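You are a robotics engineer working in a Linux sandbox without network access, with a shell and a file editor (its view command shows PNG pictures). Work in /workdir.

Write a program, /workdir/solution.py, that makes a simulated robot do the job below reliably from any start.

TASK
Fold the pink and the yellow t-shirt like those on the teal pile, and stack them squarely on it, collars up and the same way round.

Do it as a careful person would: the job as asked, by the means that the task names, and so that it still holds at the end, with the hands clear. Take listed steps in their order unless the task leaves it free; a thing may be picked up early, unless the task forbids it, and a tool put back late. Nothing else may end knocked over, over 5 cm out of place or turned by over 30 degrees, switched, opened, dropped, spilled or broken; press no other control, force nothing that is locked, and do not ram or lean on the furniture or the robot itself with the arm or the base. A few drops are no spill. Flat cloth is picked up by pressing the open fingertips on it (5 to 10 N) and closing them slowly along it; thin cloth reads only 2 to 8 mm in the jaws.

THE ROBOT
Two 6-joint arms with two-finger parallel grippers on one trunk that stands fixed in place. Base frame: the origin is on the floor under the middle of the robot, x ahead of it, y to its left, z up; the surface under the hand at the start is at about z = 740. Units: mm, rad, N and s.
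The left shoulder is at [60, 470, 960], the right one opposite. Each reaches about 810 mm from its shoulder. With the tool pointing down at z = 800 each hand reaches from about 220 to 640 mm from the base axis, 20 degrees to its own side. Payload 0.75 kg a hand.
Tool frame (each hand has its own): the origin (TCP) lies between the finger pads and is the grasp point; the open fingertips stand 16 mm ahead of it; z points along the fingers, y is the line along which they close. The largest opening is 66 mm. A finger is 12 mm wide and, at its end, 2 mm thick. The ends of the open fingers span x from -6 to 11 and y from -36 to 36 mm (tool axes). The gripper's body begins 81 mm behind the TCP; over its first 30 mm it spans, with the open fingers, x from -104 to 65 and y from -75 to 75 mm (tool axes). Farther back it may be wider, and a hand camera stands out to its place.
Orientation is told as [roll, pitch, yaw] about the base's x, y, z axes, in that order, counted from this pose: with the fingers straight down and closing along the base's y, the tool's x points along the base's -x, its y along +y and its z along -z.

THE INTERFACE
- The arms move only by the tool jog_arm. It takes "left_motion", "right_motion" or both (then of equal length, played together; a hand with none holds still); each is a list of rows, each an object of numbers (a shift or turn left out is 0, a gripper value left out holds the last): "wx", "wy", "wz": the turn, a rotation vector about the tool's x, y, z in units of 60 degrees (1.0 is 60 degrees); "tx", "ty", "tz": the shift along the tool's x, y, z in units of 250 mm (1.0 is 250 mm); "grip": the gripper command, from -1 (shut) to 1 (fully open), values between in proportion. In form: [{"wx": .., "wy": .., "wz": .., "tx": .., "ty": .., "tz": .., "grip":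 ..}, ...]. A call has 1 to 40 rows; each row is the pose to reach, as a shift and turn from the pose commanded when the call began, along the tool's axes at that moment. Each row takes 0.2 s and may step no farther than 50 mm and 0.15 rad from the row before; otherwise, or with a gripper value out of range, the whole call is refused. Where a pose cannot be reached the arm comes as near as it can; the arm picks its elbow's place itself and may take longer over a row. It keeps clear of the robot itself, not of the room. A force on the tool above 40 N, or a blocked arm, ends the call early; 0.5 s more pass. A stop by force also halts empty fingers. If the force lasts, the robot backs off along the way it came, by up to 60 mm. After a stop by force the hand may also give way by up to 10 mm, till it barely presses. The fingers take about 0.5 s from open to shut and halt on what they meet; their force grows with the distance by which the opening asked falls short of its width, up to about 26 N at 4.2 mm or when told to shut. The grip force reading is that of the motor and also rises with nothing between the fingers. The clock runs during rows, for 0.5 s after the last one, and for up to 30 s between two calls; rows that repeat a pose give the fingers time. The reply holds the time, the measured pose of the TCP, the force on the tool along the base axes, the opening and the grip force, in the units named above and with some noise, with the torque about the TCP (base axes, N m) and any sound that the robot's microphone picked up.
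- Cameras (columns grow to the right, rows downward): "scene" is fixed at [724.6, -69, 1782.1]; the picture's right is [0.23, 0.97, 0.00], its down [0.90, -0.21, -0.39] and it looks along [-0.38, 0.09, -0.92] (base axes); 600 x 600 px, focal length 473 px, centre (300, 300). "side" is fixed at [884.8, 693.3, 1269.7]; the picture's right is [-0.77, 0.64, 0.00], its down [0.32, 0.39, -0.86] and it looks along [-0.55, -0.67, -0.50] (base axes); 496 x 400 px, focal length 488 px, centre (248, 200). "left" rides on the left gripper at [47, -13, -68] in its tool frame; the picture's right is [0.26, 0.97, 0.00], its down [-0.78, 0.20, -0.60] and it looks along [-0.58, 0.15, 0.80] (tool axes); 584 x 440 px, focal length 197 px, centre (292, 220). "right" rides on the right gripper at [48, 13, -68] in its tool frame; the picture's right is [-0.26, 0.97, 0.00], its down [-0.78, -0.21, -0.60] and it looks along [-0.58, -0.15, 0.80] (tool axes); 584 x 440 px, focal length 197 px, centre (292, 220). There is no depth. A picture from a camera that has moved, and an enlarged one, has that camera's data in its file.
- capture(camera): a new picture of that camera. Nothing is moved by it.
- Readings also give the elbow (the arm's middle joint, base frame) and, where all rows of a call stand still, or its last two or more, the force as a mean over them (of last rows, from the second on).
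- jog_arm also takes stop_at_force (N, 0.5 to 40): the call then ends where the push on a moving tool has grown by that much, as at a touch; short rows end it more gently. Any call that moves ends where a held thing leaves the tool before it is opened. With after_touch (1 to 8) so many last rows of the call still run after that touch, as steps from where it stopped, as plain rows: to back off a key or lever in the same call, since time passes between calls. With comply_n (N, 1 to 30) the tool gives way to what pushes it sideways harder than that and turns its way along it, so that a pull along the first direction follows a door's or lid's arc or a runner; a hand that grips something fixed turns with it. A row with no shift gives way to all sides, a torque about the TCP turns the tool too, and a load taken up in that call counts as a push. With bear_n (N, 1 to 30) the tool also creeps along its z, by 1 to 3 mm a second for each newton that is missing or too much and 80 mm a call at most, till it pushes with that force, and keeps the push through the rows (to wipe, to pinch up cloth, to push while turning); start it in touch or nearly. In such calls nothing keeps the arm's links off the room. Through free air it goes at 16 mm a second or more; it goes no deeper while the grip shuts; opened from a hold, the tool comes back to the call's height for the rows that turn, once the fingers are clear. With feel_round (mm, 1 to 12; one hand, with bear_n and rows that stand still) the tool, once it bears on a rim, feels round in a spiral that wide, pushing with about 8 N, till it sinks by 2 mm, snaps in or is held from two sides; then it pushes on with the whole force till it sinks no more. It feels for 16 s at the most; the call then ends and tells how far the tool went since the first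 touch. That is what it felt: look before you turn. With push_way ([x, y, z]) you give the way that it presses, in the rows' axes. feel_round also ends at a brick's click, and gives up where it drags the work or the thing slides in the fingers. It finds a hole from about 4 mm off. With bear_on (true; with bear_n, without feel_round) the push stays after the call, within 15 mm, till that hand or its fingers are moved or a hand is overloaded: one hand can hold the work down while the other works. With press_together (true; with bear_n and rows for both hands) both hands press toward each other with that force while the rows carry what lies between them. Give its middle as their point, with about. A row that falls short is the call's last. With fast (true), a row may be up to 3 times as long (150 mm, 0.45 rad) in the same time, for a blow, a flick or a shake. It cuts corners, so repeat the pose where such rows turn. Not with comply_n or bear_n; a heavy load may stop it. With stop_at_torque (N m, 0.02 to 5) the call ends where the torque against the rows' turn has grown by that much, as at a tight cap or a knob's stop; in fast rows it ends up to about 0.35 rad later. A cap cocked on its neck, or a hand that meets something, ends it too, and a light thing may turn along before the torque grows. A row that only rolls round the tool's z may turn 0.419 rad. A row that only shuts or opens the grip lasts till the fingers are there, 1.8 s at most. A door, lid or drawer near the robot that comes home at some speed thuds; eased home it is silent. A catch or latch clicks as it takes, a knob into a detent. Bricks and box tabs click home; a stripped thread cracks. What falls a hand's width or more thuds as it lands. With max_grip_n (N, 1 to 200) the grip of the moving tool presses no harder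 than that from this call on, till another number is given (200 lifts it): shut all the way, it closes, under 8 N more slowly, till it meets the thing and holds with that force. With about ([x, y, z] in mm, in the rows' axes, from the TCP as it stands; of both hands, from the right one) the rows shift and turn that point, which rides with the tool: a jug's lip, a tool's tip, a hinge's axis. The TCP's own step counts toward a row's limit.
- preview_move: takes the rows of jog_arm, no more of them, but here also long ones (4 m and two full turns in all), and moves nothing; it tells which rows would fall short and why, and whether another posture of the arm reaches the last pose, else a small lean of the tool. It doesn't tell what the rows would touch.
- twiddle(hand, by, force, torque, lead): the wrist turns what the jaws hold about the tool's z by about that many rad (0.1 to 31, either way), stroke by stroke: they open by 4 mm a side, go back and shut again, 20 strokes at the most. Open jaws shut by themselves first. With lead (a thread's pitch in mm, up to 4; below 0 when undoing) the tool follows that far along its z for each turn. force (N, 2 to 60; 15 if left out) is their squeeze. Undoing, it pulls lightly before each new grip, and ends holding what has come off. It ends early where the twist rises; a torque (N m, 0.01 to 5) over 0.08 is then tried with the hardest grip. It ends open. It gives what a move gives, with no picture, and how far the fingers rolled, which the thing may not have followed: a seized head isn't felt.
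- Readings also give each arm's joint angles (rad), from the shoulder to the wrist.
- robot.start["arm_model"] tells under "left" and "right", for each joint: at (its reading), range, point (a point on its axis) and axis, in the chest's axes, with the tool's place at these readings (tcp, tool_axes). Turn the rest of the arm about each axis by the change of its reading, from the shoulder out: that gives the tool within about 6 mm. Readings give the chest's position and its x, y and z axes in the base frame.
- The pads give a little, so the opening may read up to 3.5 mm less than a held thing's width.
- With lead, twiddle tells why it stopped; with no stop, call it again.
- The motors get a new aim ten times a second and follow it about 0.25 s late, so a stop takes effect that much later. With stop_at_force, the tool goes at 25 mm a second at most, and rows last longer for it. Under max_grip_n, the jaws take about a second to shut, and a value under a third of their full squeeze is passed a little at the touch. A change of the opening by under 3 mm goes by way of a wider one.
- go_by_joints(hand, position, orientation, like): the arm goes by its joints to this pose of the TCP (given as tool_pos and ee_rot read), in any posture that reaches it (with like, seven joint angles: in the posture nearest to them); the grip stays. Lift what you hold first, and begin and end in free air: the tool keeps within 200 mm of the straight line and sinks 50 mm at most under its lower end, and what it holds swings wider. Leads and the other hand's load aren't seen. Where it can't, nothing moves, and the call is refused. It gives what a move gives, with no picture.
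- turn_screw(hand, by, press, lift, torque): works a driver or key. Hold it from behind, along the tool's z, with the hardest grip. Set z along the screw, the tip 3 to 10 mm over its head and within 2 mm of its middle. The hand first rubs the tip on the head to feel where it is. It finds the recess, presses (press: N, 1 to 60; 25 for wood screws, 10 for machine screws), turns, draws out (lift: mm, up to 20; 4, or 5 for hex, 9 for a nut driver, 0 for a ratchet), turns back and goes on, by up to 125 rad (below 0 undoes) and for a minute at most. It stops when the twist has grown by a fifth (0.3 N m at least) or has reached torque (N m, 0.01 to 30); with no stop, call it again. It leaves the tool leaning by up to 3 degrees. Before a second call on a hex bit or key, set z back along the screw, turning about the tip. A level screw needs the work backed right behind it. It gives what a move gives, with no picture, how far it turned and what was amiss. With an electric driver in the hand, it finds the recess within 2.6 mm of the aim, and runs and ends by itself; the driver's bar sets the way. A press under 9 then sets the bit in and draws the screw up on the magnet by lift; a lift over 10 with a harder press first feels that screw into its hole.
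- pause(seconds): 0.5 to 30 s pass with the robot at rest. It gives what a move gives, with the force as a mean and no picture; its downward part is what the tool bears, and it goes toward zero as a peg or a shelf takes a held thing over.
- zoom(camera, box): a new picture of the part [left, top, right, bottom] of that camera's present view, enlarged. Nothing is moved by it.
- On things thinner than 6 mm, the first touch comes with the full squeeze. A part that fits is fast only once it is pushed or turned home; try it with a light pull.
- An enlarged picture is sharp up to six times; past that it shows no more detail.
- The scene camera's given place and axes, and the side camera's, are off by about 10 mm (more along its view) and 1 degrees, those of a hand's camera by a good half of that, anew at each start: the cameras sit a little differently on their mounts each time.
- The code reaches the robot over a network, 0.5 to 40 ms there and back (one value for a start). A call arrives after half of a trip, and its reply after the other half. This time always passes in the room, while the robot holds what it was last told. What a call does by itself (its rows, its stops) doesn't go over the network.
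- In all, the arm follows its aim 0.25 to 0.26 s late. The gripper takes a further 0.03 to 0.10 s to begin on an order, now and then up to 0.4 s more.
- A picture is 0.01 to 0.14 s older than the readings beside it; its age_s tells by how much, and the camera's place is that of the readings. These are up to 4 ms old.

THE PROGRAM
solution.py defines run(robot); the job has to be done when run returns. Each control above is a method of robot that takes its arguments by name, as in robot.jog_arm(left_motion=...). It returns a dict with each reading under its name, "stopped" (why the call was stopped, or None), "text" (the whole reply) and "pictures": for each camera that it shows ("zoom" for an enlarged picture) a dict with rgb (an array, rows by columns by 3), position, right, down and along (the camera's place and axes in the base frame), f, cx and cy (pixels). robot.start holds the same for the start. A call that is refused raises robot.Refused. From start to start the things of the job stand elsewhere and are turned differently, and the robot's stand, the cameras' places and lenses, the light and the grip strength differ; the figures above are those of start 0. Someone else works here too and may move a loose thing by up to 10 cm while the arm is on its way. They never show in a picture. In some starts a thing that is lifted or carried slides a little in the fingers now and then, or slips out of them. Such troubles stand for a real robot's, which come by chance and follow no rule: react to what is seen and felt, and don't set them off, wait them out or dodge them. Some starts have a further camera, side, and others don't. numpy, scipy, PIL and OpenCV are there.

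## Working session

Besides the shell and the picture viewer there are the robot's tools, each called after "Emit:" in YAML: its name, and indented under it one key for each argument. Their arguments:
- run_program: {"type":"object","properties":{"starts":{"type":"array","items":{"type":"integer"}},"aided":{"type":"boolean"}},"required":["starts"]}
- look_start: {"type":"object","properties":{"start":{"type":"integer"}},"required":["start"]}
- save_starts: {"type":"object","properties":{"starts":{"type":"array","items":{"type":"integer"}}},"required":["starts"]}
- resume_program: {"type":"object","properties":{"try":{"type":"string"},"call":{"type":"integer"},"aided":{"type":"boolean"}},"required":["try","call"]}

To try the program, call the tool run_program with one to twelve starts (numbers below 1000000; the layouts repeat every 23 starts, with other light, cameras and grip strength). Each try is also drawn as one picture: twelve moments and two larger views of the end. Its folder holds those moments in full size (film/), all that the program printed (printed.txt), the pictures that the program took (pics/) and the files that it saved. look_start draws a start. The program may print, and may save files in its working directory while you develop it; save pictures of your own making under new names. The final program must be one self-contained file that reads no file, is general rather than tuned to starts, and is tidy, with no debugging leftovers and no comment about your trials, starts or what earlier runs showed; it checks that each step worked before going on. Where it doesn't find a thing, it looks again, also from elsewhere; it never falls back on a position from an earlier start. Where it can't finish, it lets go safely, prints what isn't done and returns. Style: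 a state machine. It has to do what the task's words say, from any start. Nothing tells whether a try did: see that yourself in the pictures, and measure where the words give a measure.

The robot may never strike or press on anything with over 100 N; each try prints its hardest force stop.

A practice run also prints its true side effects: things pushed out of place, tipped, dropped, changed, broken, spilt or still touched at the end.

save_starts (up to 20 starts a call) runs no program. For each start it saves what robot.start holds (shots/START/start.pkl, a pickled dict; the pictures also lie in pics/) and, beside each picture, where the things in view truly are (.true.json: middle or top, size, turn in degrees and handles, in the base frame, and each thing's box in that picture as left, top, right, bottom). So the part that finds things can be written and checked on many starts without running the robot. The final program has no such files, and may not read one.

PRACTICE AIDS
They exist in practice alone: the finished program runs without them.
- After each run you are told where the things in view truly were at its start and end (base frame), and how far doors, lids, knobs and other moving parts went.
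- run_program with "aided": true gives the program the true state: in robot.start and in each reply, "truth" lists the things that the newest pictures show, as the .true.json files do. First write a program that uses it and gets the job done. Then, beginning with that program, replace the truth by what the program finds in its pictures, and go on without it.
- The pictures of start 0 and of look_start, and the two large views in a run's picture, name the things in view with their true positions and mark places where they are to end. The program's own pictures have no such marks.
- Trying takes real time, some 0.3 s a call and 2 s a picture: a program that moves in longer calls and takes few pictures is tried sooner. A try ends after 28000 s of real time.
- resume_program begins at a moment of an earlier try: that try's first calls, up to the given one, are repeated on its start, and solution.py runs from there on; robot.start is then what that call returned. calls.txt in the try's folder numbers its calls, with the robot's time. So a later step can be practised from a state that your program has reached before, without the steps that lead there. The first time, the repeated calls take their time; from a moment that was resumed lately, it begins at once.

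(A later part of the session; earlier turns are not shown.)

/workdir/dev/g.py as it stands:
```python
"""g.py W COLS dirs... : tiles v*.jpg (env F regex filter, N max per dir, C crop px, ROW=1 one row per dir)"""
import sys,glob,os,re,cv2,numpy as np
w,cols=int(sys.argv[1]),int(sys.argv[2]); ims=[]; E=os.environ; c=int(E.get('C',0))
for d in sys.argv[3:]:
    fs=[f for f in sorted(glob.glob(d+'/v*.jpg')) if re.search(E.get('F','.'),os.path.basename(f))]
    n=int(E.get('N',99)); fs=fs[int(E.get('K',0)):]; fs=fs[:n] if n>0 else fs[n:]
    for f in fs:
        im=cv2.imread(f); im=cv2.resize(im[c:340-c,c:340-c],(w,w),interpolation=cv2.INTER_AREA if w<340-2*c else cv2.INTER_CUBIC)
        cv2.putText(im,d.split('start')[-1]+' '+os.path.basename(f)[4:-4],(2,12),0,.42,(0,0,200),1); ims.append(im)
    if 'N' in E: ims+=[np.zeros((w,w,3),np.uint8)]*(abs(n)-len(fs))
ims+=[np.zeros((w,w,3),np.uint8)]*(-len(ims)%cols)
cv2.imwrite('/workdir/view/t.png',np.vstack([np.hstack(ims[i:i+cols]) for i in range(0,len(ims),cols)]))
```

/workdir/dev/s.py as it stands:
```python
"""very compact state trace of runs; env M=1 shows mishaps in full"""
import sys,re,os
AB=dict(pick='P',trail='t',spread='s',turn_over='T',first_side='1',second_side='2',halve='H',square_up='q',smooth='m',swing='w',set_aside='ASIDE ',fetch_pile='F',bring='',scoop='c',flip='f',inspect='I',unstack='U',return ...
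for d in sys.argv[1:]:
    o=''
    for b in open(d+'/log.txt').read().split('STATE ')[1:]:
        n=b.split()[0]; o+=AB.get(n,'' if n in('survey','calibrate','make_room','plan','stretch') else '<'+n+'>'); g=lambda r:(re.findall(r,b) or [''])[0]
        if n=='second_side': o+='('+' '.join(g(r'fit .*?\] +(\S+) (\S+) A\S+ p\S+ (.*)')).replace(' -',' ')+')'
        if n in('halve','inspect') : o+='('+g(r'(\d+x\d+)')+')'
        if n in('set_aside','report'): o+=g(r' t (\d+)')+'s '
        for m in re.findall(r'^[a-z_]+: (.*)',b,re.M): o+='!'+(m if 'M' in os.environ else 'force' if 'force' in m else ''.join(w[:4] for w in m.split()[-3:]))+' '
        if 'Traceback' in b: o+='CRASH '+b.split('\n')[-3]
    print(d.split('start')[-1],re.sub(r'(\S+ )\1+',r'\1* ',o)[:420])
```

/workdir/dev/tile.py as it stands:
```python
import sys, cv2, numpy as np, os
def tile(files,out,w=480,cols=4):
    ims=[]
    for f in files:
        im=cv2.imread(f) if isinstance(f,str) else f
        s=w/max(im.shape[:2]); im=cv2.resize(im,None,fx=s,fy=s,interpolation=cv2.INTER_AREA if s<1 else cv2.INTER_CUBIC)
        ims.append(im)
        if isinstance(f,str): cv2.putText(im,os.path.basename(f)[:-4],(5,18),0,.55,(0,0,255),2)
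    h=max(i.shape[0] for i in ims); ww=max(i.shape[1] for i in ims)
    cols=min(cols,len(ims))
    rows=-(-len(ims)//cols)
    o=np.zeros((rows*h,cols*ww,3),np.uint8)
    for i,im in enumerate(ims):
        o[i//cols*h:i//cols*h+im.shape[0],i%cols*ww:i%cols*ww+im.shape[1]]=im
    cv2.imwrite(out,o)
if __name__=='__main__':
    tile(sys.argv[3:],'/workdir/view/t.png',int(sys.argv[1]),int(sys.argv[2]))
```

Emit:
run_program:
  starts: [145,146,147,148,149,150,155,156,158,161,164,165]
  aided: true

```text
start 145: the program ran to its end; ended at 460 s after 366 calls; force stops 0; side effects: none; picture: runs/065_start145/film.png
truly, at the start (base frame, mm): pink t-shirt middle [518.0, 436.0, 766.0], its own corners (two of the hem, then the upper outer ends) [[535.0, 427.0, 741.0], [511.0, 489.0, 741.0], [496.0, 529.0, 745.0], [570.0, 352.0, 741.0]], the middle of its top edge [538.0, 549.0, 741.0], 24% lying open; yellow t-shirt middle [496.0, -322.0, 766.0], its own corners (two of the hem, then the upper outer ends) [[481.0, -310.0, 741.0], [494.0, -376.0, 741.0], [502.0, -417.0, 745.0], [459.0, -230.0, 741.0]], the middle of its top edge [457.0, -430.0, 741.0], 24% lying open
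truly, at the end (base frame, mm): pink t-shirt middle [744.0, -385.0, 816.0], its own corners (two of the hem, then the upper outer ends) [[835.0, -332.0, 814.0], [850.0, -439.0, 817.0], [731.0, -349.0, 811.0], [781.0, -369.0, 817.0]], the middle of its top edge [845.0, -374.0, 810.0], 26% lying open; yellow t-shirt middle [747.0, -377.0, 792.0], its own corners (two of the hem, then the upper outer ends) [[870.0, -330.0, 782.0], [835.0, -411.0, 797.0], [788.0, -388.0, 789.0], [725.0, -413.0, 797.0]], the middle of its top edge [849.0, -375.0, 789.0], 26% lying open; folded teal t-shirt middle [755.0, -352.0, 771.0], turned -85.0 degrees; folded teal t-shirt middle [768.0, -345.0, 750.0], turned -87.0 degrees

start 146: the program ran to its end; ended at 431 s after 364 calls; force stops 0; side effects: none; picture: runs/065_start146/film.png
truly, at the start (base frame, mm): pink t-shirt middle [318.0, 405.0, 766.0], its own corners (two of the hem, then the upper outer ends) [[334.0, 395.0, 741.0], [314.0, 458.0, 741.0], [301.0, 498.0, 745.0], [366.0, 318.0, 741.0]], the middle of its top edge [344.0, 517.0, 741.0], 24% lying open; yellow t-shirt middle [283.0, -391.0, 766.0], its own corners (two of the hem, then the upper outer ends) [[271.0, -377.0, 741.0], [271.0, -444.0, 741.0], [271.0, -486.0, 745.0], [264.0, -294.0, 741.0]], the middle of its top edge [224.0, -490.0, 741.0], 24% lying open
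truly, at the end (base frame, mm): pink t-shirt middle [533.0, -395.0, 816.0], its own corners (two of the hem, then the upper outer ends) [[620.0, -368.0, 805.0], [631.0, -403.0, 797.0], [517.0, -340.0, 816.0], [613.0, -404.0, 817.0]], the middle of its top edge [634.0, -397.0, 819.0], 22% lying open; yellow t-shirt middle [528.0, -398.0, 792.0], its own corners (two of the hem, then the upper outer ends) [[637.0, -359.0, 791.0], [629.0, -452.0, 792.0], [548.0, -402.0, 787.0], [515.0, -441.0, 799.0]], the middle of its top edge [637.0, -409.0, 786.0], 26% lying open; folded teal t-shirt middle [537.0, -373.0, 771.0], turned -76.0 degrees; folded teal t-shirt middle [552.0, -367.0, 750.0], turned -79.0 degrees

start 147: the program ran to its end; ended at 468 s after 377 calls; force stops 5, the hardest at 40 N; side effects: none; picture: runs/065_start147/film.png
truly, at the start (base frame, mm): pink t-shirt middle [537.0, 344.0, 766.0], its own corners (two of the hem, then the upper outer ends) [[552.0, 333.0, 741.0], [534.0, 397.0, 741.0], [522.0, 438.0, 745.0], [582.0, 255.0, 741.0]], the middle of its top edge [566.0, 455.0, 741.0], 24% lying open; yellow t-shirt middle [470.0, -344.0, 766.0], its own corners (two of the hem, then the upper outer ends) [[459.0, -328.0, 741.0], [453.0, -394.0, 741.0], [449.0, -436.0, 745.0], [461.0, -245.0, 741.0]], the middle of its top edge [402.0, -436.0, 741.0], 24% lying open
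truly, at the end (base frame, mm): pink t-shirt middle [462.0, 493.0, 752.0], its own corners (two of the hem, then the upper outer ends) [[365.0, 559.0, 748.0], [381.0, 487.0, 751.0], [469.0, 542.0, 746.0], [439.0, 490.0, 765.0]], the middle of its top edge [352.0, 483.0, 742.0], 27% lying open; yellow t-shirt middle [437.0, 165.0, 755.0], its own corners (two of the hem, then the upper outer ends) [[419.0, 176.0, 793.0], [323.0, 185.0, 753.0], [353.0, 180.0, 761.0], [426.0, 113.0, 745.0]], the middle of its top edge [331.0, 192.0, 750.0], 22% lying open; folded teal t-shirt middle [742.0, -395.0, 771.0], turned -86.0 degrees; folded teal t-shirt middle [754.0, -389.0, 750.0], turned -89.0 degrees

start 148: the program ran to its end; ended at 546 s after 442 calls; force stops 0; side effects: none; picture: runs/065_start148/film.png
truly, at the start (base frame, mm): pink t-shirt middle [416.0, 226.0, 766.0], its own corners (two of the hem, then the upper outer ends) [[432.0, 216.0, 741.0], [412.0, 279.0, 741.0], [399.0, 319.0, 745.0], [464.0, 139.0, 741.0]], the middle of its top edge [442.0, 338.0, 741.0], 24% lying open; yellow t-shirt middle [324.0, -514.0, 766.0], its own corners (two of the hem, then the upper outer ends) [[308.0, -504.0, 741.0], [330.0, -567.0, 741.0], [345.0, -607.0, 745.0], [274.0, -428.0, 741.0]], the middle of its top edge [302.0, -626.0, 741.0], 24% lying open
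truly, at the end (base frame, mm): pink t-shirt middle [585.0, -565.0, 818.0], its own corners (two of the hem, then the upper outer ends) [[697.0, -541.0, 807.0], [652.0, -610.0, 811.0], [574.0, -519.0, 811.0], [601.0, -562.0, 808.0]], the middle of its top edge [685.0, -556.0, 819.0], 24% lying open; yellow t-shirt middle [596.0, -552.0, 793.0], its own corners (two of the hem, then the upper outer ends) [[691.0, -497.0, 787.0], [694.0, -619.0, 786.0], [639.0, -544.0, 793.0], [603.0, -618.0, 800.0]], the middle of its top edge [696.0, -556.0, 783.0], 25% lying open; folded teal t-shirt middle [591.0, -533.0, 771.0], turned -91.0 degrees; folded teal t-shirt middle [605.0, -536.0, 750.0], turned -93.0 degrees

start 149: the program ran to its end; ended at 448 s after 381 calls; force stops 0; side effects: none; picture: runs/065_start149/film.png
truly, at the start (base frame, mm): pink t-shirt middle [418.0, 424.0, 766.0], its own corners (two of the hem, then the upper outer ends) [[437.0, 421.0, 741.0], [392.0, 470.0, 741.0], [363.0, 501.0, 745.0], [498.0, 366.0, 741.0]], the middle of its top edge [394.0, 536.0, 741.0], 24% lying open; yellow t-shirt middle [383.0, -321.0, 766.0], its own corners (two of the hem, then the upper outer ends) [[366.0, -312.0, 741.0], [392.0, -374.0, 741.0], [409.0, -412.0, 745.0], [328.0, -239.0, 741.0]], the middle of its top edge [368.0, -435.0, 741.0], 24% lying open
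truly, at the end (base frame, mm): pink t-shirt middle [627.0, -387.0, 815.0], its own corners (two of the hem, then the upper outer ends) [[731.0, -338.0, 806.0], [725.0, -419.0, 797.0], [613.0, -346.0, 820.0], [621.0, -414.0, 807.0]], the middle of its top edge [716.0, -371.0, 809.0], 24% lying open; yellow t-shirt middle [637.0, -388.0, 791.0], its own corners (two of the hem, then the upper outer ends) [[742.0, -329.0, 791.0], [736.0, -450.0, 790.0], [683.0, -382.0, 786.0], [634.0, -448.0, 798.0]], the middle of its top edge [747.0, -398.0, 790.0], 28% lying open; folded teal t-shirt middle [642.0, -363.0, 771.0], turned -81.0 degrees; folded teal t-shirt middle [653.0, -352.0, 750.0], turned -83.0 degrees

start 150: the program ran to its end; ended at 481 s after 401 calls; force stops 0; side effects: none; picture: runs/065_start150/film.png
truly, at the start (base frame, mm): pink t-shirt middle [511.0, 433.0, 766.0], its own corners (two of the hem, then the upper outer ends) [[525.0, 421.0, 741.0], [515.0, 487.0, 741.0], [508.0, 528.0, 745.0], [545.0, 340.0, 741.0]], the middle of its top edge [553.0, 540.0, 741.0], 24% lying open; yellow t-shirt middle [431.0, -416.0, 766.0], its own corners (two of the hem, then the upper outer ends) [[416.0, -405.0, 741.0], [431.0, -470.0, 741.0], [440.0, -511.0, 745.0], [392.0, -326.0, 741.0]], the middle of its top edge [395.0, -526.0, 741.0], 25% lying open
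truly, at the end (base frame, mm): pink t-shirt middle [703.0, -373.0, 813.0], its own corners (two of the hem, then the upper outer ends) [[732.0, -294.0, 783.0], [736.0, -438.0, 807.0], [719.0, -332.0, 810.0], [710.0, -317.0, 808.0]], the middle of its top edge [800.0, -371.0, 798.0], 29% lying open; yellow t-shirt middle [725.0, -382.0, 791.0], its own corners (two of the hem, then the upper outer ends) [[834.0, -347.0, 791.0], [836.0, -426.0, 787.0], [773.0, -357.0, 787.0], [714.0, -437.0, 795.0]], the middle of its top edge [835.0, -376.0, 789.0], 27% lying open; folded teal t-shirt middle [739.0, -367.0, 771.0], turned -86.0 degrees; folded teal t-shirt middle [752.0, -362.0, 750.0], turned -89.0 degrees

start 155: the program ran to its end; ended at 472 s after 378 calls; force stops 0; side effects: none; picture: runs/065_start155/film.png
truly, at the start (base frame, mm): pink t-shirt middle [454.0, 297.0, 766.0], its own corners (two of the hem, then the upper outer ends) [[470.0, 287.0, 741.0], [448.0, 350.0, 741.0], [433.0, 390.0, 745.0], [505.0, 212.0, 741.0]], the middle of its top edge [476.0, 410.0, 741.0], 24% lying open; yellow t-shirt middle [421.0, -415.0, 766.0], its own corners (two of the hem, then the upper outer ends) [[407.0, -403.0, 741.0], [417.0, -469.0, 741.0], [424.0, -510.0, 745.0], [388.0, -322.0, 741.0]], the middle of its top edge [378.0, -522.0, 741.0], 24% lying open
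truly, at the end (base frame, mm): pink t-shirt middle [681.0, -442.0, 817.0], its own corners (two of the hem, then the upper outer ends) [[781.0, -423.0, 804.0], [780.0, -459.0, 801.0], [666.0, -394.0, 813.0], [697.0, -469.0, 809.0]], the middle of its top edge [769.0, -450.0, 820.0], 23% lying open; yellow t-shirt middle [685.0, -432.0, 792.0], its own corners (two of the hem, then the upper outer ends) [[754.0, -397.0, 788.0], [788.0, -493.0, 785.0], [721.0, -426.0, 786.0], [698.0, -457.0, 791.0]], the middle of its top edge [796.0, -439.0, 791.0], 27% lying open; folded teal t-shirt middle [699.0, -415.0, 771.0], turned -85.0 degrees; folded teal t-shirt middle [711.0, -407.0, 750.0], turned -87.0 degrees

start 156: the program ran to its end; ended at 494 s after 406 calls; force stops 0; side effects: none; picture: runs/065_start156/film.png
truly, at the start (base frame, mm): pink t-shirt middle [619.0, 335.0, 766.0], its own corners (two of the hem, then the upper outer ends) [[637.0, 329.0, 741.0], [601.0, 386.0, 741.0], [578.0, 421.0, 745.0], [687.0, 263.0, 741.0]], the middle of its top edge [616.0, 450.0, 741.0], 24% lying open; yellow t-shirt middle [529.0, -388.0, 766.0], its own corners (two of the hem, then the upper outer ends) [[517.0, -374.0, 741.0], [517.0, -441.0, 741.0], [517.0, -483.0, 745.0], [510.0, -291.0, 741.0]], the middle of its top edge [470.0, -487.0, 741.0], 24% lying open
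truly, at the end (base frame, mm): pink t-shirt middle [782.0, -439.0, 815.0], its own corners (two of the hem, then the upper outer ends) [[874.0, -354.0, 806.0], [866.0, -464.0, 804.0], [765.0, -387.0, 811.0], [811.0, -423.0, 811.0]], the middle of its top edge [884.0, -430.0, 801.0], 25% lying open; yellow t-shirt middle [771.0, -432.0, 792.0], its own corners (two of the hem, then the upper outer ends) [[870.0, -367.0, 784.0], [886.0, -459.0, 779.0], [784.0, -481.0, 795.0], [772.0, -478.0, 801.0]], the middle of its top edge [869.0, -423.0, 793.0], 25% lying open; folded teal t-shirt middle [770.0, -402.0, 771.0], turned -85.0 degrees; folded teal t-shirt middle [782.0, -394.0, 750.0], turned -88.0 degrees

start 158: the program ran to its end; ended at 431 s after 272 calls; force stops 0; side effects: pink shirt is still touched; picture: runs/065_start158/film.png
truly, at the start (base frame, mm): pink t-shirt middle [625.0, 449.0, 766.0], its own corners (two of the hem, then the upper outer ends) [[644.0, 444.0, 741.0], [605.0, 498.0, 741.0], [581.0, 533.0, 745.0], [697.0, 380.0, 741.0]], the middle of its top edge [616.0, 563.0, 741.0], 24% lying open; yellow t-shirt middle [601.0, -428.0, 766.0], its own corners (two of the hem, then the upper outer ends) [[586.0, -416.0, 741.0], [599.0, -482.0, 741.0], [608.0, -523.0, 745.0], [563.0, -337.0, 741.0]], the middle of its top edge [563.0, -537.0, 741.0], 24% lying open
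truly, at the end (base frame, mm): pink t-shirt middle [404.0, 201.0, 515.0], its own corners (two of the hem, then the upper outer ends) [[402.0, 254.0, 605.0], [383.0, 233.0, 746.0], [428.0, 196.0, 411.0], [362.0, 208.0, 324.0]], the middle of its top edge [369.0, 220.0, 348.0], 10% lying open; yellow t-shirt middle [600.0, -520.0, 760.0], its own corners (two of the hem, then the upper outer ends) [[572.0, -503.0, 742.0], [601.0, -576.0, 741.0], [610.0, -617.0, 746.0], [562.0, -414.0, 741.0]], the middle of its top edge [567.0, -629.0, 742.0], 25% lying open; folded teal t-shirt middle [855.0, -390.0, 750.0], turned -91.0 degrees; folded teal t-shirt middle [845.0, -394.0, 771.0], turned -89.0 degrees

start 161: the program ran to its end; ended at 464 s after 377 calls; force stops 0; side effects: none; picture: runs/065_start161/film.png
truly, at the start (base frame, mm): pink t-shirt middle [499.0, 438.0, 766.0], its own corners (two of the hem, then the upper outer ends) [[518.0, 437.0, 741.0], [469.0, 482.0, 741.0], [438.0, 510.0, 745.0], [584.0, 386.0, 741.0]], the middle of its top edge [466.0, 548.0, 741.0], 24% lying open; yellow t-shirt middle [464.0, -340.0, 766.0], its own corners (two of the hem, then the upper outer ends) [[451.0, -327.0, 741.0], [456.0, -393.0, 741.0], [460.0, -435.0, 745.0], [437.0, -245.0, 741.0]], the middle of its top edge [413.0, -444.0, 741.0], 24% lying open
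truly, at the end (base frame, mm): pink t-shirt middle [731.0, -374.0, 816.0], its own corners (two of the hem, then the upper outer ends) [[835.0, -329.0, 805.0], [827.0, -470.0, 802.0], [709.0, -324.0, 830.0], [736.0, -365.0, 810.0]], the middle of its top edge [834.0, -372.0, 811.0], 26% lying open; yellow t-shirt middle [734.0, -374.0, 792.0], its own corners (two of the hem, then the upper outer ends) [[845.0, -330.0, 777.0], [832.0, -425.0, 791.0], [745.0, -382.0, 792.0], [723.0, -401.0, 792.0]], the middle of its top edge [838.0, -395.0, 787.0], 26% lying open; folded teal t-shirt middle [728.0, -373.0, 771.0], turned -89.0 degrees; folded teal t-shirt middle [739.0, -369.0, 750.0], turned -92.0 degrees

start 164: the program ran to its end; ended at 437 s after 295 calls; force stops 0; side effects: yellow shirt is still touched; picture: runs/065_start164/film.png
truly, at the start (base frame, mm): pink t-shirt middle [630.0, 354.0, 766.0], its own corners (two of the hem, then the upper outer ends) [[646.0, 345.0, 741.0], [621.0, 407.0, 741.0], [605.0, 446.0, 745.0], [684.0, 271.0, 741.0]], the middle of its top edge [647.0, 468.0, 741.0], 24% lying open; yellow t-shirt middle [550.0, -397.0, 766.0], its own corners (two of the hem, then the upper outer ends) [[535.0, -386.0, 741.0], [551.0, -451.0, 741.0], [561.0, -492.0, 745.0], [508.0, -307.0, 741.0]], the middle of its top edge [517.0, -507.0, 741.0], 24% lying open
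truly, at the end (base frame, mm): pink t-shirt middle [561.0, 489.0, 753.0], its own corners (two of the hem, then the upper outer ends) [[461.0, 515.0, 756.0], [493.0, 479.0, 764.0], [555.0, 525.0, 745.0], [517.0, 572.0, 741.0]], the middle of its top edge [450.0, 499.0, 742.0], 24% lying open; yellow t-shirt middle [570.0, -188.0, 756.0], its own corners (two of the hem, then the upper outer ends) [[593.0, -140.0, 745.0], [577.0, 21.0, 749.0], [516.0, 6.0, 742.0], [561.0, -398.0, 774.0]], the middle of its top edge [549.0, -208.0, 742.0], 38% lying open; folded teal t-shirt middle [845.0, -394.0, 771.0], turned -89.0 degrees; folded teal t-shirt middle [855.0, -390.0, 750.0], turned -91.0 degrees

start 165: the program ran to its end; ended at 387 s after 282 calls; force stops 2, the hardest at 40 N; side effects: yellow shirt on the floor; picture: runs/065_start165/film.png
truly, at the start (base frame, mm): pink t-shirt middle [646.0, 426.0, 766.0], its own corners (two of the hem, then the upper outer ends) [[665.0, 424.0, 741.0], [617.0, 470.0, 741.0], [586.0, 499.0, 745.0], [730.0, 373.0, 741.0]], the middle of its top edge [614.0, 536.0, 741.0], 24% lying open; yellow t-shirt middle [554.0, -267.0, 766.0], its own corners (two of the hem, then the upper outer ends) [[540.0, -256.0, 741.0], [553.0, -321.0, 741.0], [562.0, -362.0, 745.0], [515.0, -176.0, 741.0]], the middle of its top edge [518.0, -376.0, 741.0], 24% lying open
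truly, at the end (base frame, mm): pink t-shirt middle [553.0, 493.0, 753.0], its own corners (two of the hem, then the upper outer ends) [[460.0, 505.0, 745.0], [437.0, 457.0, 756.0], [573.0, 556.0, 751.0], [511.0, 510.0, 755.0]], the middle of its top edge [447.0, 500.0, 742.0], 24% lying open; yellow t-shirt middle [386.0, -111.0, 9.0], its own corners (two of the hem, then the upper outer ends) [[355.0, 133.0, 2.0], [493.0, 22.0, 1.0], [509.0, -251.0, 14.0], [232.0, -159.0, 1.0]], the middle of its top edge [398.0, -280.0, 12.0], 61% lying open
```

```bash
cd /workdir; cp -r src src_065; python3 dev/s.py runs/065*; rm -f view/t.png; F='inspect|final' N=5 C=30 python3 dev/g.py 220 5 runs/065_start1{45,46,48,49,50,55,56,61}
```

```text
145 Pt!therighhand tsssTsT12(-91 100/99 80 91 94)qH(413x170)mwwASIDE 213s PtsssT12(89 100/98 74 94 95)qH(412x166)mwwFwcfI(191x180)wcfI(199x187)REND457s 
146 PtsssTsT12(-93 100/97 81 91 85)qH(402x156)mwwASIDE 196s PtssT12(91 99/95 81 97 92)qH(423x162)mwwFwcfI(205x176)wcfI(206x152)REND429s 
147 PtssTsT12(-90 100/99 80 100 100)qH(420x165)mwwASIDE 186s Pts!catctheclot tsssT12(91 100/93 84 92 90)qH(412x161)mwwFwc!undetheshir c!force * REND465s 
148 PtssTsT12(-92 100/99 86 95 91)qH(412x161)mwwASIDE 170s PtssssTsTsTsTPtssT12(90 100/97 79 96 91)qH(403x159)mwwFwcfI(189x172)wwcfI(193x172)REND544s 
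149 PtssTsT12(-92 100/99 89 93 91)qH(413x168)mwwASIDE 173s PtsssT12(89 100/98 71 101 98)qH(418x171)mwwFwcfI(204x195)wcfI(194x178)REND446s 
150 PtsssTsT12(-92 100/98 77 96 99)qH(408x174)mwwASIDE 193s PtsssT12(87 100/100 59 94 94)qH(419x175)mwwFwcfI(201x187)wc!undetheshir * cfI(205x205)REND479s 
155 Pts!catctheclot tsssTsT12(-91 100/86 82 99 98)qH(416x164)mwwASIDE 230s PtsssT12(83 100/100 70 93 82)qH(413x172)mwwFwcfI(208x187)wcfI(195x168)REND470s 
156 PtssTsT12(-88 100/100 69 84 91)qH(413x159)mwwASIDE 180s PtssTsT12(90 100/100 74 92 100)qH(412x158)mwwFwcfI(191x174)wcfI(202x176)REND491s 
158 Ptss!catctheclot * Pts!catctheclot tss!catctheclot ts!catctheclot Pt!outofreac * Pts!catctheclot * t
161 PtssTsT12(-88 100/100 74 93 100)qH(408x166)mwwASIDE 182s PtsssTsTsT12(90 100/100 78 91 97)qH(408x167)mwwFwcfI(188x177)wcfI(197x185)REND462s 
164 Ptss!catctheclot ts!catctheclot * Pt!catctheclot ts!catctheclot tsssTsT12(-91 100/78 95 93 85)qH(414x151)mwwASIDE 367s Ptss!catctheclot t
165 Pts!catctheclot tss!catctheclot tsssTsT12(-86 100/99 65 94 100)qH(408x155)mwwASIDE 265s Pts!catctheclot tsssTP!catctheclot * P
```

View /workdir/view/t.png

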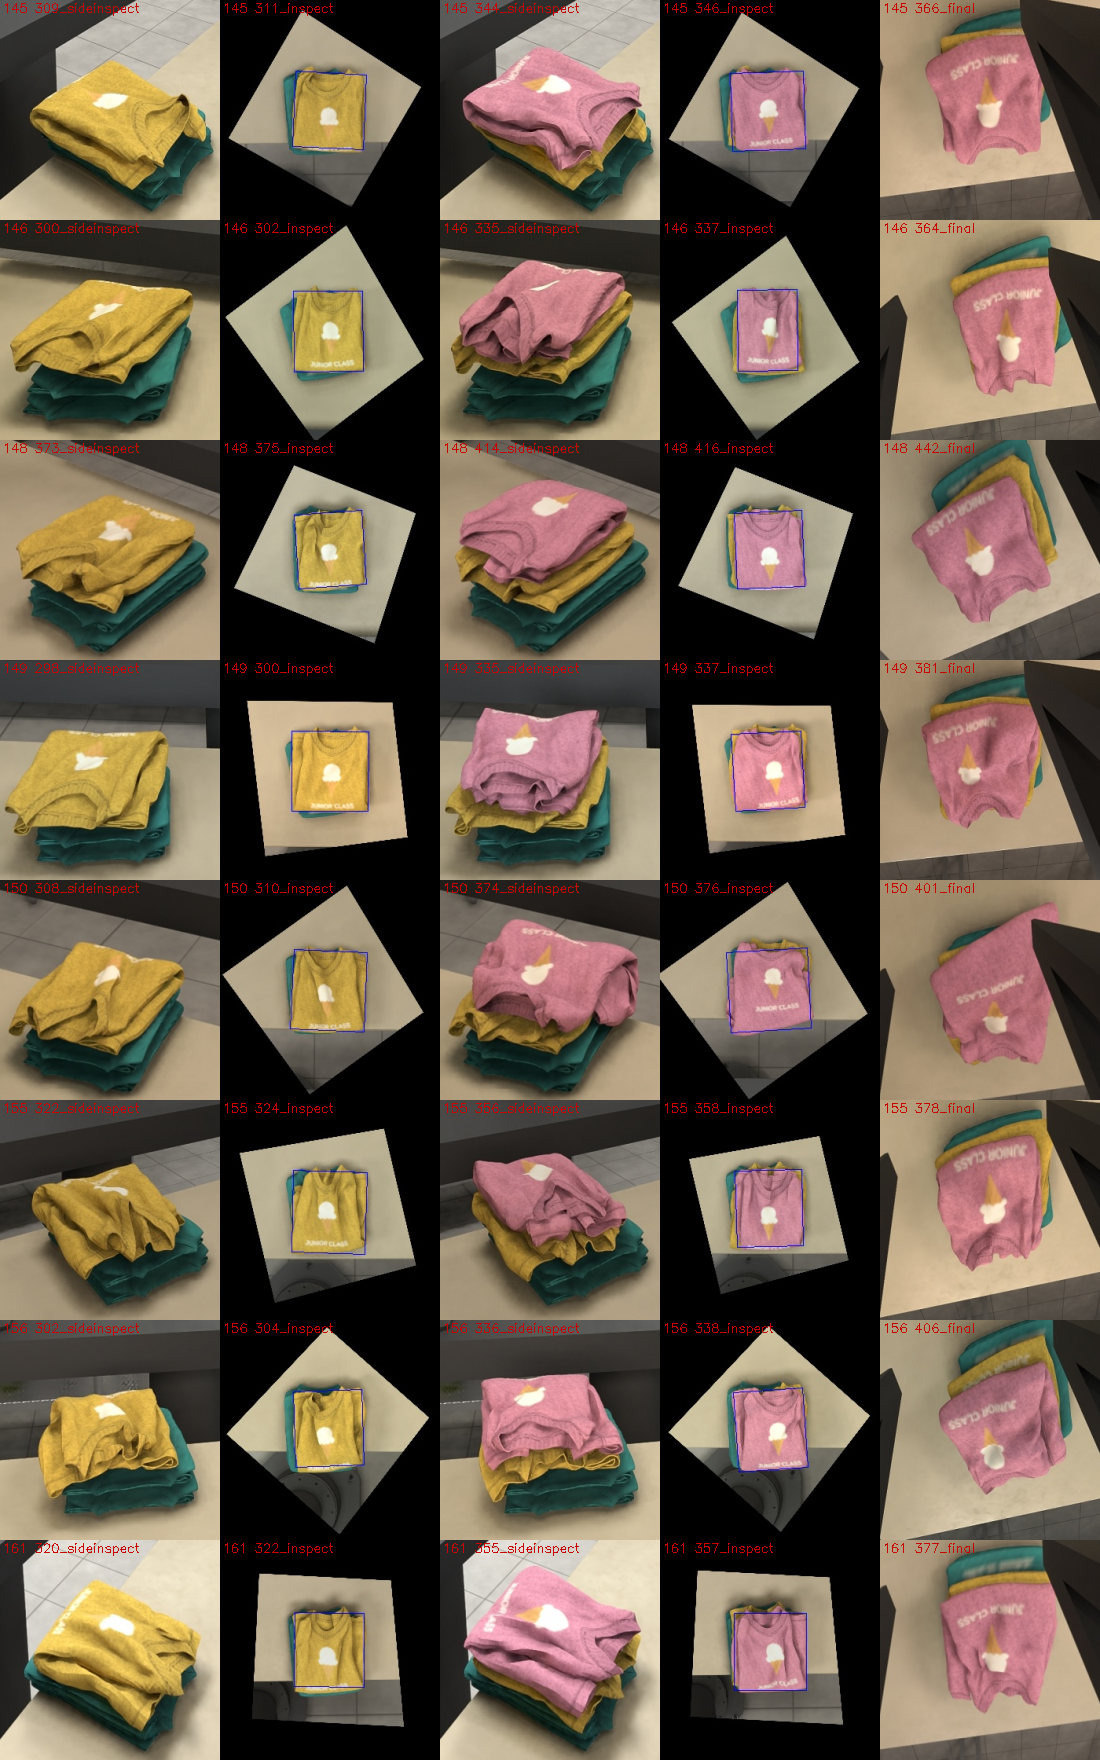

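```bash
cd /workdir; for s in 45 46 48 49 55 56 61; do echo $s; awk '/^STATE/{st=$2} /  pile/&&st=="fetch_pile"{p=$0} /  true/{if(p)print p; p=""; print}' runs/065_start1$s/log.txt | tr -s ' ' | tr -d '.'; done
```

```text
45
 pile [ 415 -189] -22
 true y[ 413 -193 55]top86
 true p[ 409 -199 78]top101 y[ 413 -193 53]top76
 true end p[ 744 -385 76]top102 y[ 747 -377 52]top75 t[ 755 -352 31] t[ 768 -345 10]
46
 pile [ 441 -186] -03
 true y[ 431 -182 54]top76
 true p[ 435 -178 78]top110 y[ 431 -182 52]top69
 true end p[ 533 -395 76]top102 y[ 528 -398 52]top70 t[ 537 -373 31] t[ 552 -367 10]
48
 pile [ 429 -192] -26
 true y[ 432 -192 57]top86
 true p[ 421 -201 80]top103 y[ 433 -192 54]top75
 true end p[ 585 -565 78]top106 y[ 596 -552 53]top74 t[ 591 -533 31] t[ 605 -536 10]
49
 pile [ 426 -189] -07
 true y[ 431 -195 53]top75
 true p[ 419 -189 76]top107 y[ 431 -195 51]top68
 true end p[ 627 -387 75]top102 y[ 637 -388 51]top71 t[ 642 -363 31] t[ 653 -352 10]
55
 pile [ 415 -188] -02
 true y[ 407 -184 56]top93
 true p[ 401 -193 80]top107 y[ 408 -184 53]top75
 true end p[ 681 -442 77]top108 y[ 685 -432 52]top73 t[ 699 -415 31] t[ 711 -407 10]
56
 pile [ 451 -190] 12
 true y[ 453 -193 56]top84
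 true p[ 450 -195 79]top103 y[ 453 -193 53]top74
 true end p[ 782 -439 75]top104 y[ 771 -432 52]top71 t[ 770 -402 31] t[ 782 -394 10]
61
 pile [ 424 -191] -04
 true y[ 427 -187 56]top85
 true p[ 420 -186 79]top104 y[ 427 -187 53]top71
 true end p[ 731 -374 76]top104 y[ 734 -374 52]top71 t[ 728 -373 31] t[ 739 -369 10]
```

```bash
cd /workdir && for s in 158 164; do grep -B7 -m2 "did not catch" runs/065_start$s/log.txt | cut -c1-200|tr -s ' ' ; done; grep -B4 -m2 "^scoop: a move" runs/065_start147/log.txt | cut -c1-200 | tr -s ' '
```

```text
 fit [497. 132.] -74 88/0 A89 p0.08 -49 -102 -145
 mv#84 t89.2 l:[396. 289. 108.] e[-3. 0. -5.] Fz-6 w0.1 r:[ 402. -145. 14.] e[2. 6. 2.] Fz2 w3.2 
 pinch {'left': array([668., 70.])}
 mv#85 t90.8 l:[673. 73. 46.] e[ 1. 5. -3.] Fz4 w36.0 r:[ 401. -145. 14.] e[1. 5. 2.] Fz2 w3.2 
 mv#86 t92.6 l:[664. 57. 5.] e[ 4. -12. 19.] Fz6 w0.0 r:[ 401. -145. 13.] e[1. 5. 1.] Fz2 w3.2 
 mv#87 t94.4 l:[659. 56. 5.] e[ 10. -18. 31.] Fz6 w0.0 r:[ 401. -145. 13.] e[1. 5. 1.] Fz2 w3.2 
 mv#88 t96.4 l:[651. 54. 5.] e[ 13. -19. 42.] Fz12 w0.0 r:[ 401. -145. 13.] e[1. 5. 1.] Fz3 w3.2 
spread: the fingers did not catch the cloth
--
 fit [491. 113.] -61 65/59 A94 p0.14 -22 -102 -186
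 mv#108 t131.4 l:[396. 332. 108.] e[-4. 1. -5.] Fz-6 w0.0 r:[ 403. -150. 18.] e[3. 5. 6.] Fz2 w2.9 
 pinch {'left': array([672., 78.])}
 mv#109 t133.0 l:[672. 78. 46.] e[-3. 2. -3.] Fz3 w35.9 r:[ 403. -150. 17.] e[3. 5. 5.] Fz2 w2.9 
 mv#110 t134.4 l:[673. 66. 5.] e[ 4. -13. 19.] Fz6 w0.1 r:[ 402. -150. 17.] e[2. 5. 5.] Fz3 w2.9 
 mv#111 t136.1 l:[667. 67. 5.] e[ 9. -17. 30.] Fz8 w0.1 r:[ 402. -150. 17.] e[2. 5. 5.] Fz2 w2.9 
 mv#112 t138.7 l:[661. 65. 5.] e[ 12. -19. 38.] Fz11 w0.1 r:[ 402. -150. 16.] e[2. 5. 4.] Fz2 w2.9 
spread: the fingers did not catch the cloth
 fit [531. -45.] 104 100/0 A91 p0.00 -165 -145 -97
 mv#84 t91.2 l:[404. 153. 17.] e[4. 0. 5.] Fz3 w3.7 r:[ 394. -279. 105.] e[-5. 2. -8.] Fz-6 w0.0 
 pinch {'right': array([ 686., -100.])}
 mv#85 t92.8 l:[404. 154. 17.] e[4. 1. 5.] Fz2 w3.7 r:[687. -94. 47.] e[-1. 2. -2.] Fz4 w36.4 
 mv#86 t94.7 l:[404. 154. 16.] e[4. 1. 4.] Fz2 w3.7 r:[ 694. -109. 6.] e[16. -5. 20.] Fz5 w0.1 
 mv#87 t96.9 l:[403. 154. 16.] e[3. 1. 4.] Fz3 w3.7 r:[ 692. -110. 6.] e[23. -5. 33.] Fz7 w0.1 
 mv#88 t99.6 l:[403. 155. 16.] e[3. 1. 4.] Fz2 w3.7 r:[ 687. -109. 6.] e[30. -6. 43.] Fz11 w0.1 
spread: the fingers did not catch the cloth
--
 fit [520. -1.] 102 94/0 A86 p0.00 -151 -135 -87
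 mv#102 t126.3 l:[406. 203. 18.] e[ 6. -2. 6.] Fz2 w3.9 r:[ 396. -205. 105.] e[-3. 0. -8.] Fz-6 w0.1 
 pinch {'right': array([672., -60.])}
 mv#103 t127.6 l:[406. 203. 17.] e[ 6. -2. 5.] Fz3 w3.9 r:[659. -56. 47.] e[-8. 2. -2.] Fz5 w35.7 
 mv#104 t129.0 l:[406. 203. 17.] e[ 6. -2. 5.] Fz3 w3.9 r:[674. -64. 6.] e[ 9. 3. 19.] Fz10 w0.0 
 mv#105 t131.2 l:[405. 203. 17.] e[ 5. -2. 5.] Fz3 w3.9 r:[678. -69. 6.] e[17. -5. 23.] Fz9 w0.0 
 mv#106 t133.2 l:[405. 203. 17.] e[ 5. -2. 5.] Fz2 w3.9 r:[674. -65. 6.] e[19. -4. 28.] Fz11 w0.0 
spread: the fingers did not catch the cloth
 mv#333 t420.6 l:[396. 251. 26.] e[-2. 10. -6.] Fz5 w60.0 r:[379. 112. 27.] e[ 2. -3. 5.] Fz18 w60.1 
 mv#334 t421.6 l:[390. 233. 26.] e[-6. 2. -6.] Fz1 w61.0 r:[385. 120. 27.] e[ 6. -5. 5.] Fz18 w60.1 
 mv#335 t422.6 l:[390. 229. 26.] e[0. 0. 0.] Fz-0 w60.9 r:[388. 125. 27.] e[0. 0. 0.] Fz-5 w60.5 stopped in row 1 (right hand): the force on the tool passed its limit at 40 N (the readings are from
 mv#336 t423.7 l:[400. 263. 35.] e[-1. 2. -5.] Fz-6 w60.8 r:[372. 96. 27.] e[-2. 0. -3.] Fz-6 w60.7 
scoop: a move ended early: stopped in row 1 (right hand): the force on the tool passed its limit at 40 N (the readings are from after the stop); the commanded pose is now the measured one
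--
 mv#349 t437.6 l:[409. 243. 26.] e[ 0. 10. -6.] Fz6 w60.8 r:[395. 114. 26.] e[ 5. -6. 1.] Fz16 w59.9 
 mv#350 t438.4 l:[405. 238. 26.] e[-3. 5. -8.] Fz-2 w60.8 r:[395. 114. 27.] e[ 5. -6. 2.] Fz15 w59.9 
 mv#351 t439.4 l:[403. 232. 26.] e[0. 0. 0.] Fz0 w60.9 r:[398. 119. 27.] e[0. 0. 0.] Fz-4 w60.2 stopped in row 1 (right hand): the force on the tool passed its limit at 40 N (the readings are from 
 mv#352 t440.5 l:[410. 263. 38.] e[-3. 0. -5.] Fz-6 w60.9 r:[382. 90. 27.] e[-3. 0. -6.] Fz-8 w60.4 
scoop: a move ended early: stopped in row 1 (right hand): the force on the tool passed its limit at 40 N (the readings are from after the stop); the commanded pose is now the measured one
```

```bash
cd /workdir && grep "  pile" runs/065_start147/log.txt | tr '\n' ' '; rm -f view/t.png; F='spread|turn_over' N=7 C=20 python3 dev/g.py 220 7 runs/065_start1{58,64,65}; cp view/t.png view/a.png; F='spread|turn_over|pick' N=-7 C=20 python3 dev/g.py 220 7 runs/065_start165; python3 -c "
import cv2,numpy as np
cv2.imwrite('view/t.png',np.vstack([cv2.imread('view/a.png'),cv2.imread('view/t.png')]))"; grep -h -A1 "  cal" runs/065_start1{58,64,65}/log.txt
```

```text
  pile [ 729. -384.] -3.9   pile [ 435. -199.] 7.0   pile [ 438. -188.] 3.2   pile [ 716. -382.] 2.8   cal 0.3,0.0,-0.2,1.9,1.3 -0.4,0.1,-0.1,2.6,-2.7 -1.3,-4.3,-14.1,-0.7,0.3,1.0
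  res 1,1,34,1,1,2,8,1,2 1,0,0,0,-0,0,-0,-0
--
  cal 0.0,-0.0,0.0,0.7,-1.3 -0.7,-0.0,-0.3,2.6,-1.5 3.4,3.2,-10.2,0.4,-0.6,0.7
  res 0,2,1,1,0,1,1,1,0,0 1,1,-0,0,-0,-0,-0,-0
--
  cal 0.4,0.1,-0.3,0.1,2.0 -0.8,-0.1,-0.1,3.5,1.2 -4.0,4.2,-23.0,1.0,0.4,0.9
  res 1,0,1,0,1,1,1,1,1,1 1,0,-0,-0,-0,-0,0,-0
```

View /workdir/view/t.png

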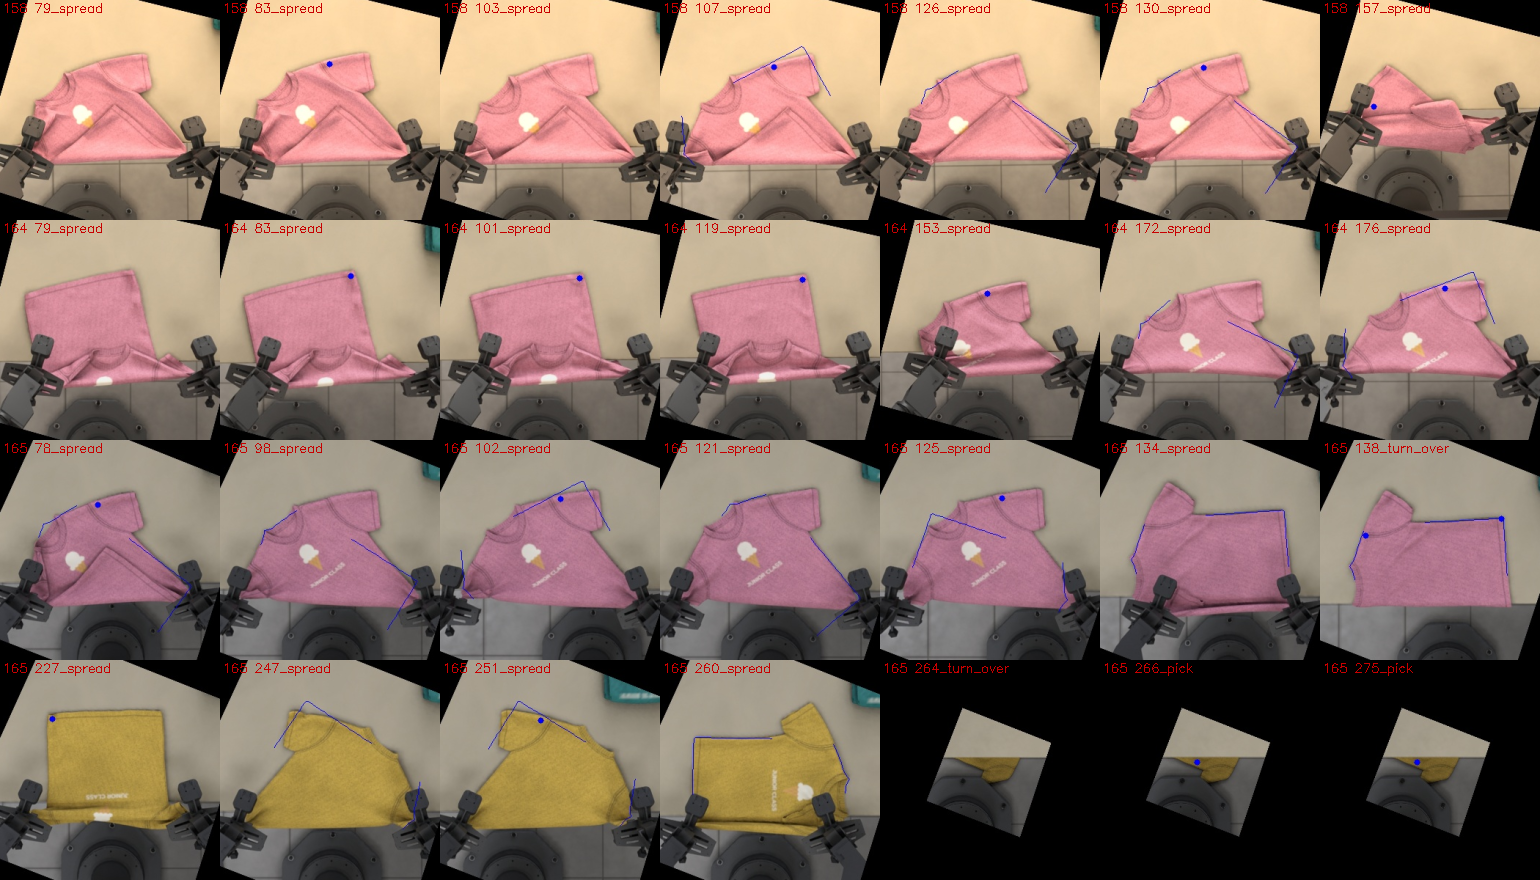

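```bash
cd /workdir && ls runs/065_start158/film runs/065_start164/film | tr '\n' ' '; for s in 158 164 165; do grep -B3 "spread: the fingers" runs/065_start$s/log.txt | grep -o " t[0-9.]* " | tr -d '\n'; echo; grep -o "edge [0-9]*" runs/065_start$s/log.txt; done; ls runs/065_start165/film | tr '\n' ' '
```

```text
runs/065_start158/film: 00_0s.png 01_30s.png 02_54s.png 03_93s.png 04_129s.png 05_191s.png 06_240s.png 07_282s.png 08_313s.png 09_337s.png 10_370s.png 11_431s.png  runs/065_start164/film: 00_0s.png 01_45s.png 02_82s.png 03_142s.png 04_221s.png 05_276s.png 06_299s.png 07_324s.png 08_361s.png 09_381s.png 10_406s.png 11_437s.png  t92.6  t94.4  t96.4  t134.4  t136.1  t138.7  t176.3  t178.5  t180.8  t227.8  t230.1  t232.3  t268.9  t271.1  t273.1  t303.1  t304.9  t307.0  t392.1  t393.8  t396.1  t427.0  t429.2  t431.5 
edge 448
 t94.7  t96.9  t99.6  t129.0  t131.2  t133.2  t162.0  t164.2  t166.8  t226.7  t228.6  t230.4  t419.0  t421.3  t423.9 
edge 448
 t88.0  t90.2  t92.2  t131.0  t132.7  t135.2  t308.3  t310.2  t312.0 
edge 432
00_0s.png 01_32s.png 02_82s.png 03_125s.png 04_176s.png 05_213s.png 06_258s.png 07_265s.png 08_288s.png 09_322s.png 10_367s.png 11_387s.png 
```

```bash
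cd /workdir && rm view/t.png; python3 dev/tile.py 700 2 runs/065_start158/film/03_93s.png runs/065_start165/film/10_367s.png
```

```text
(no output)
```

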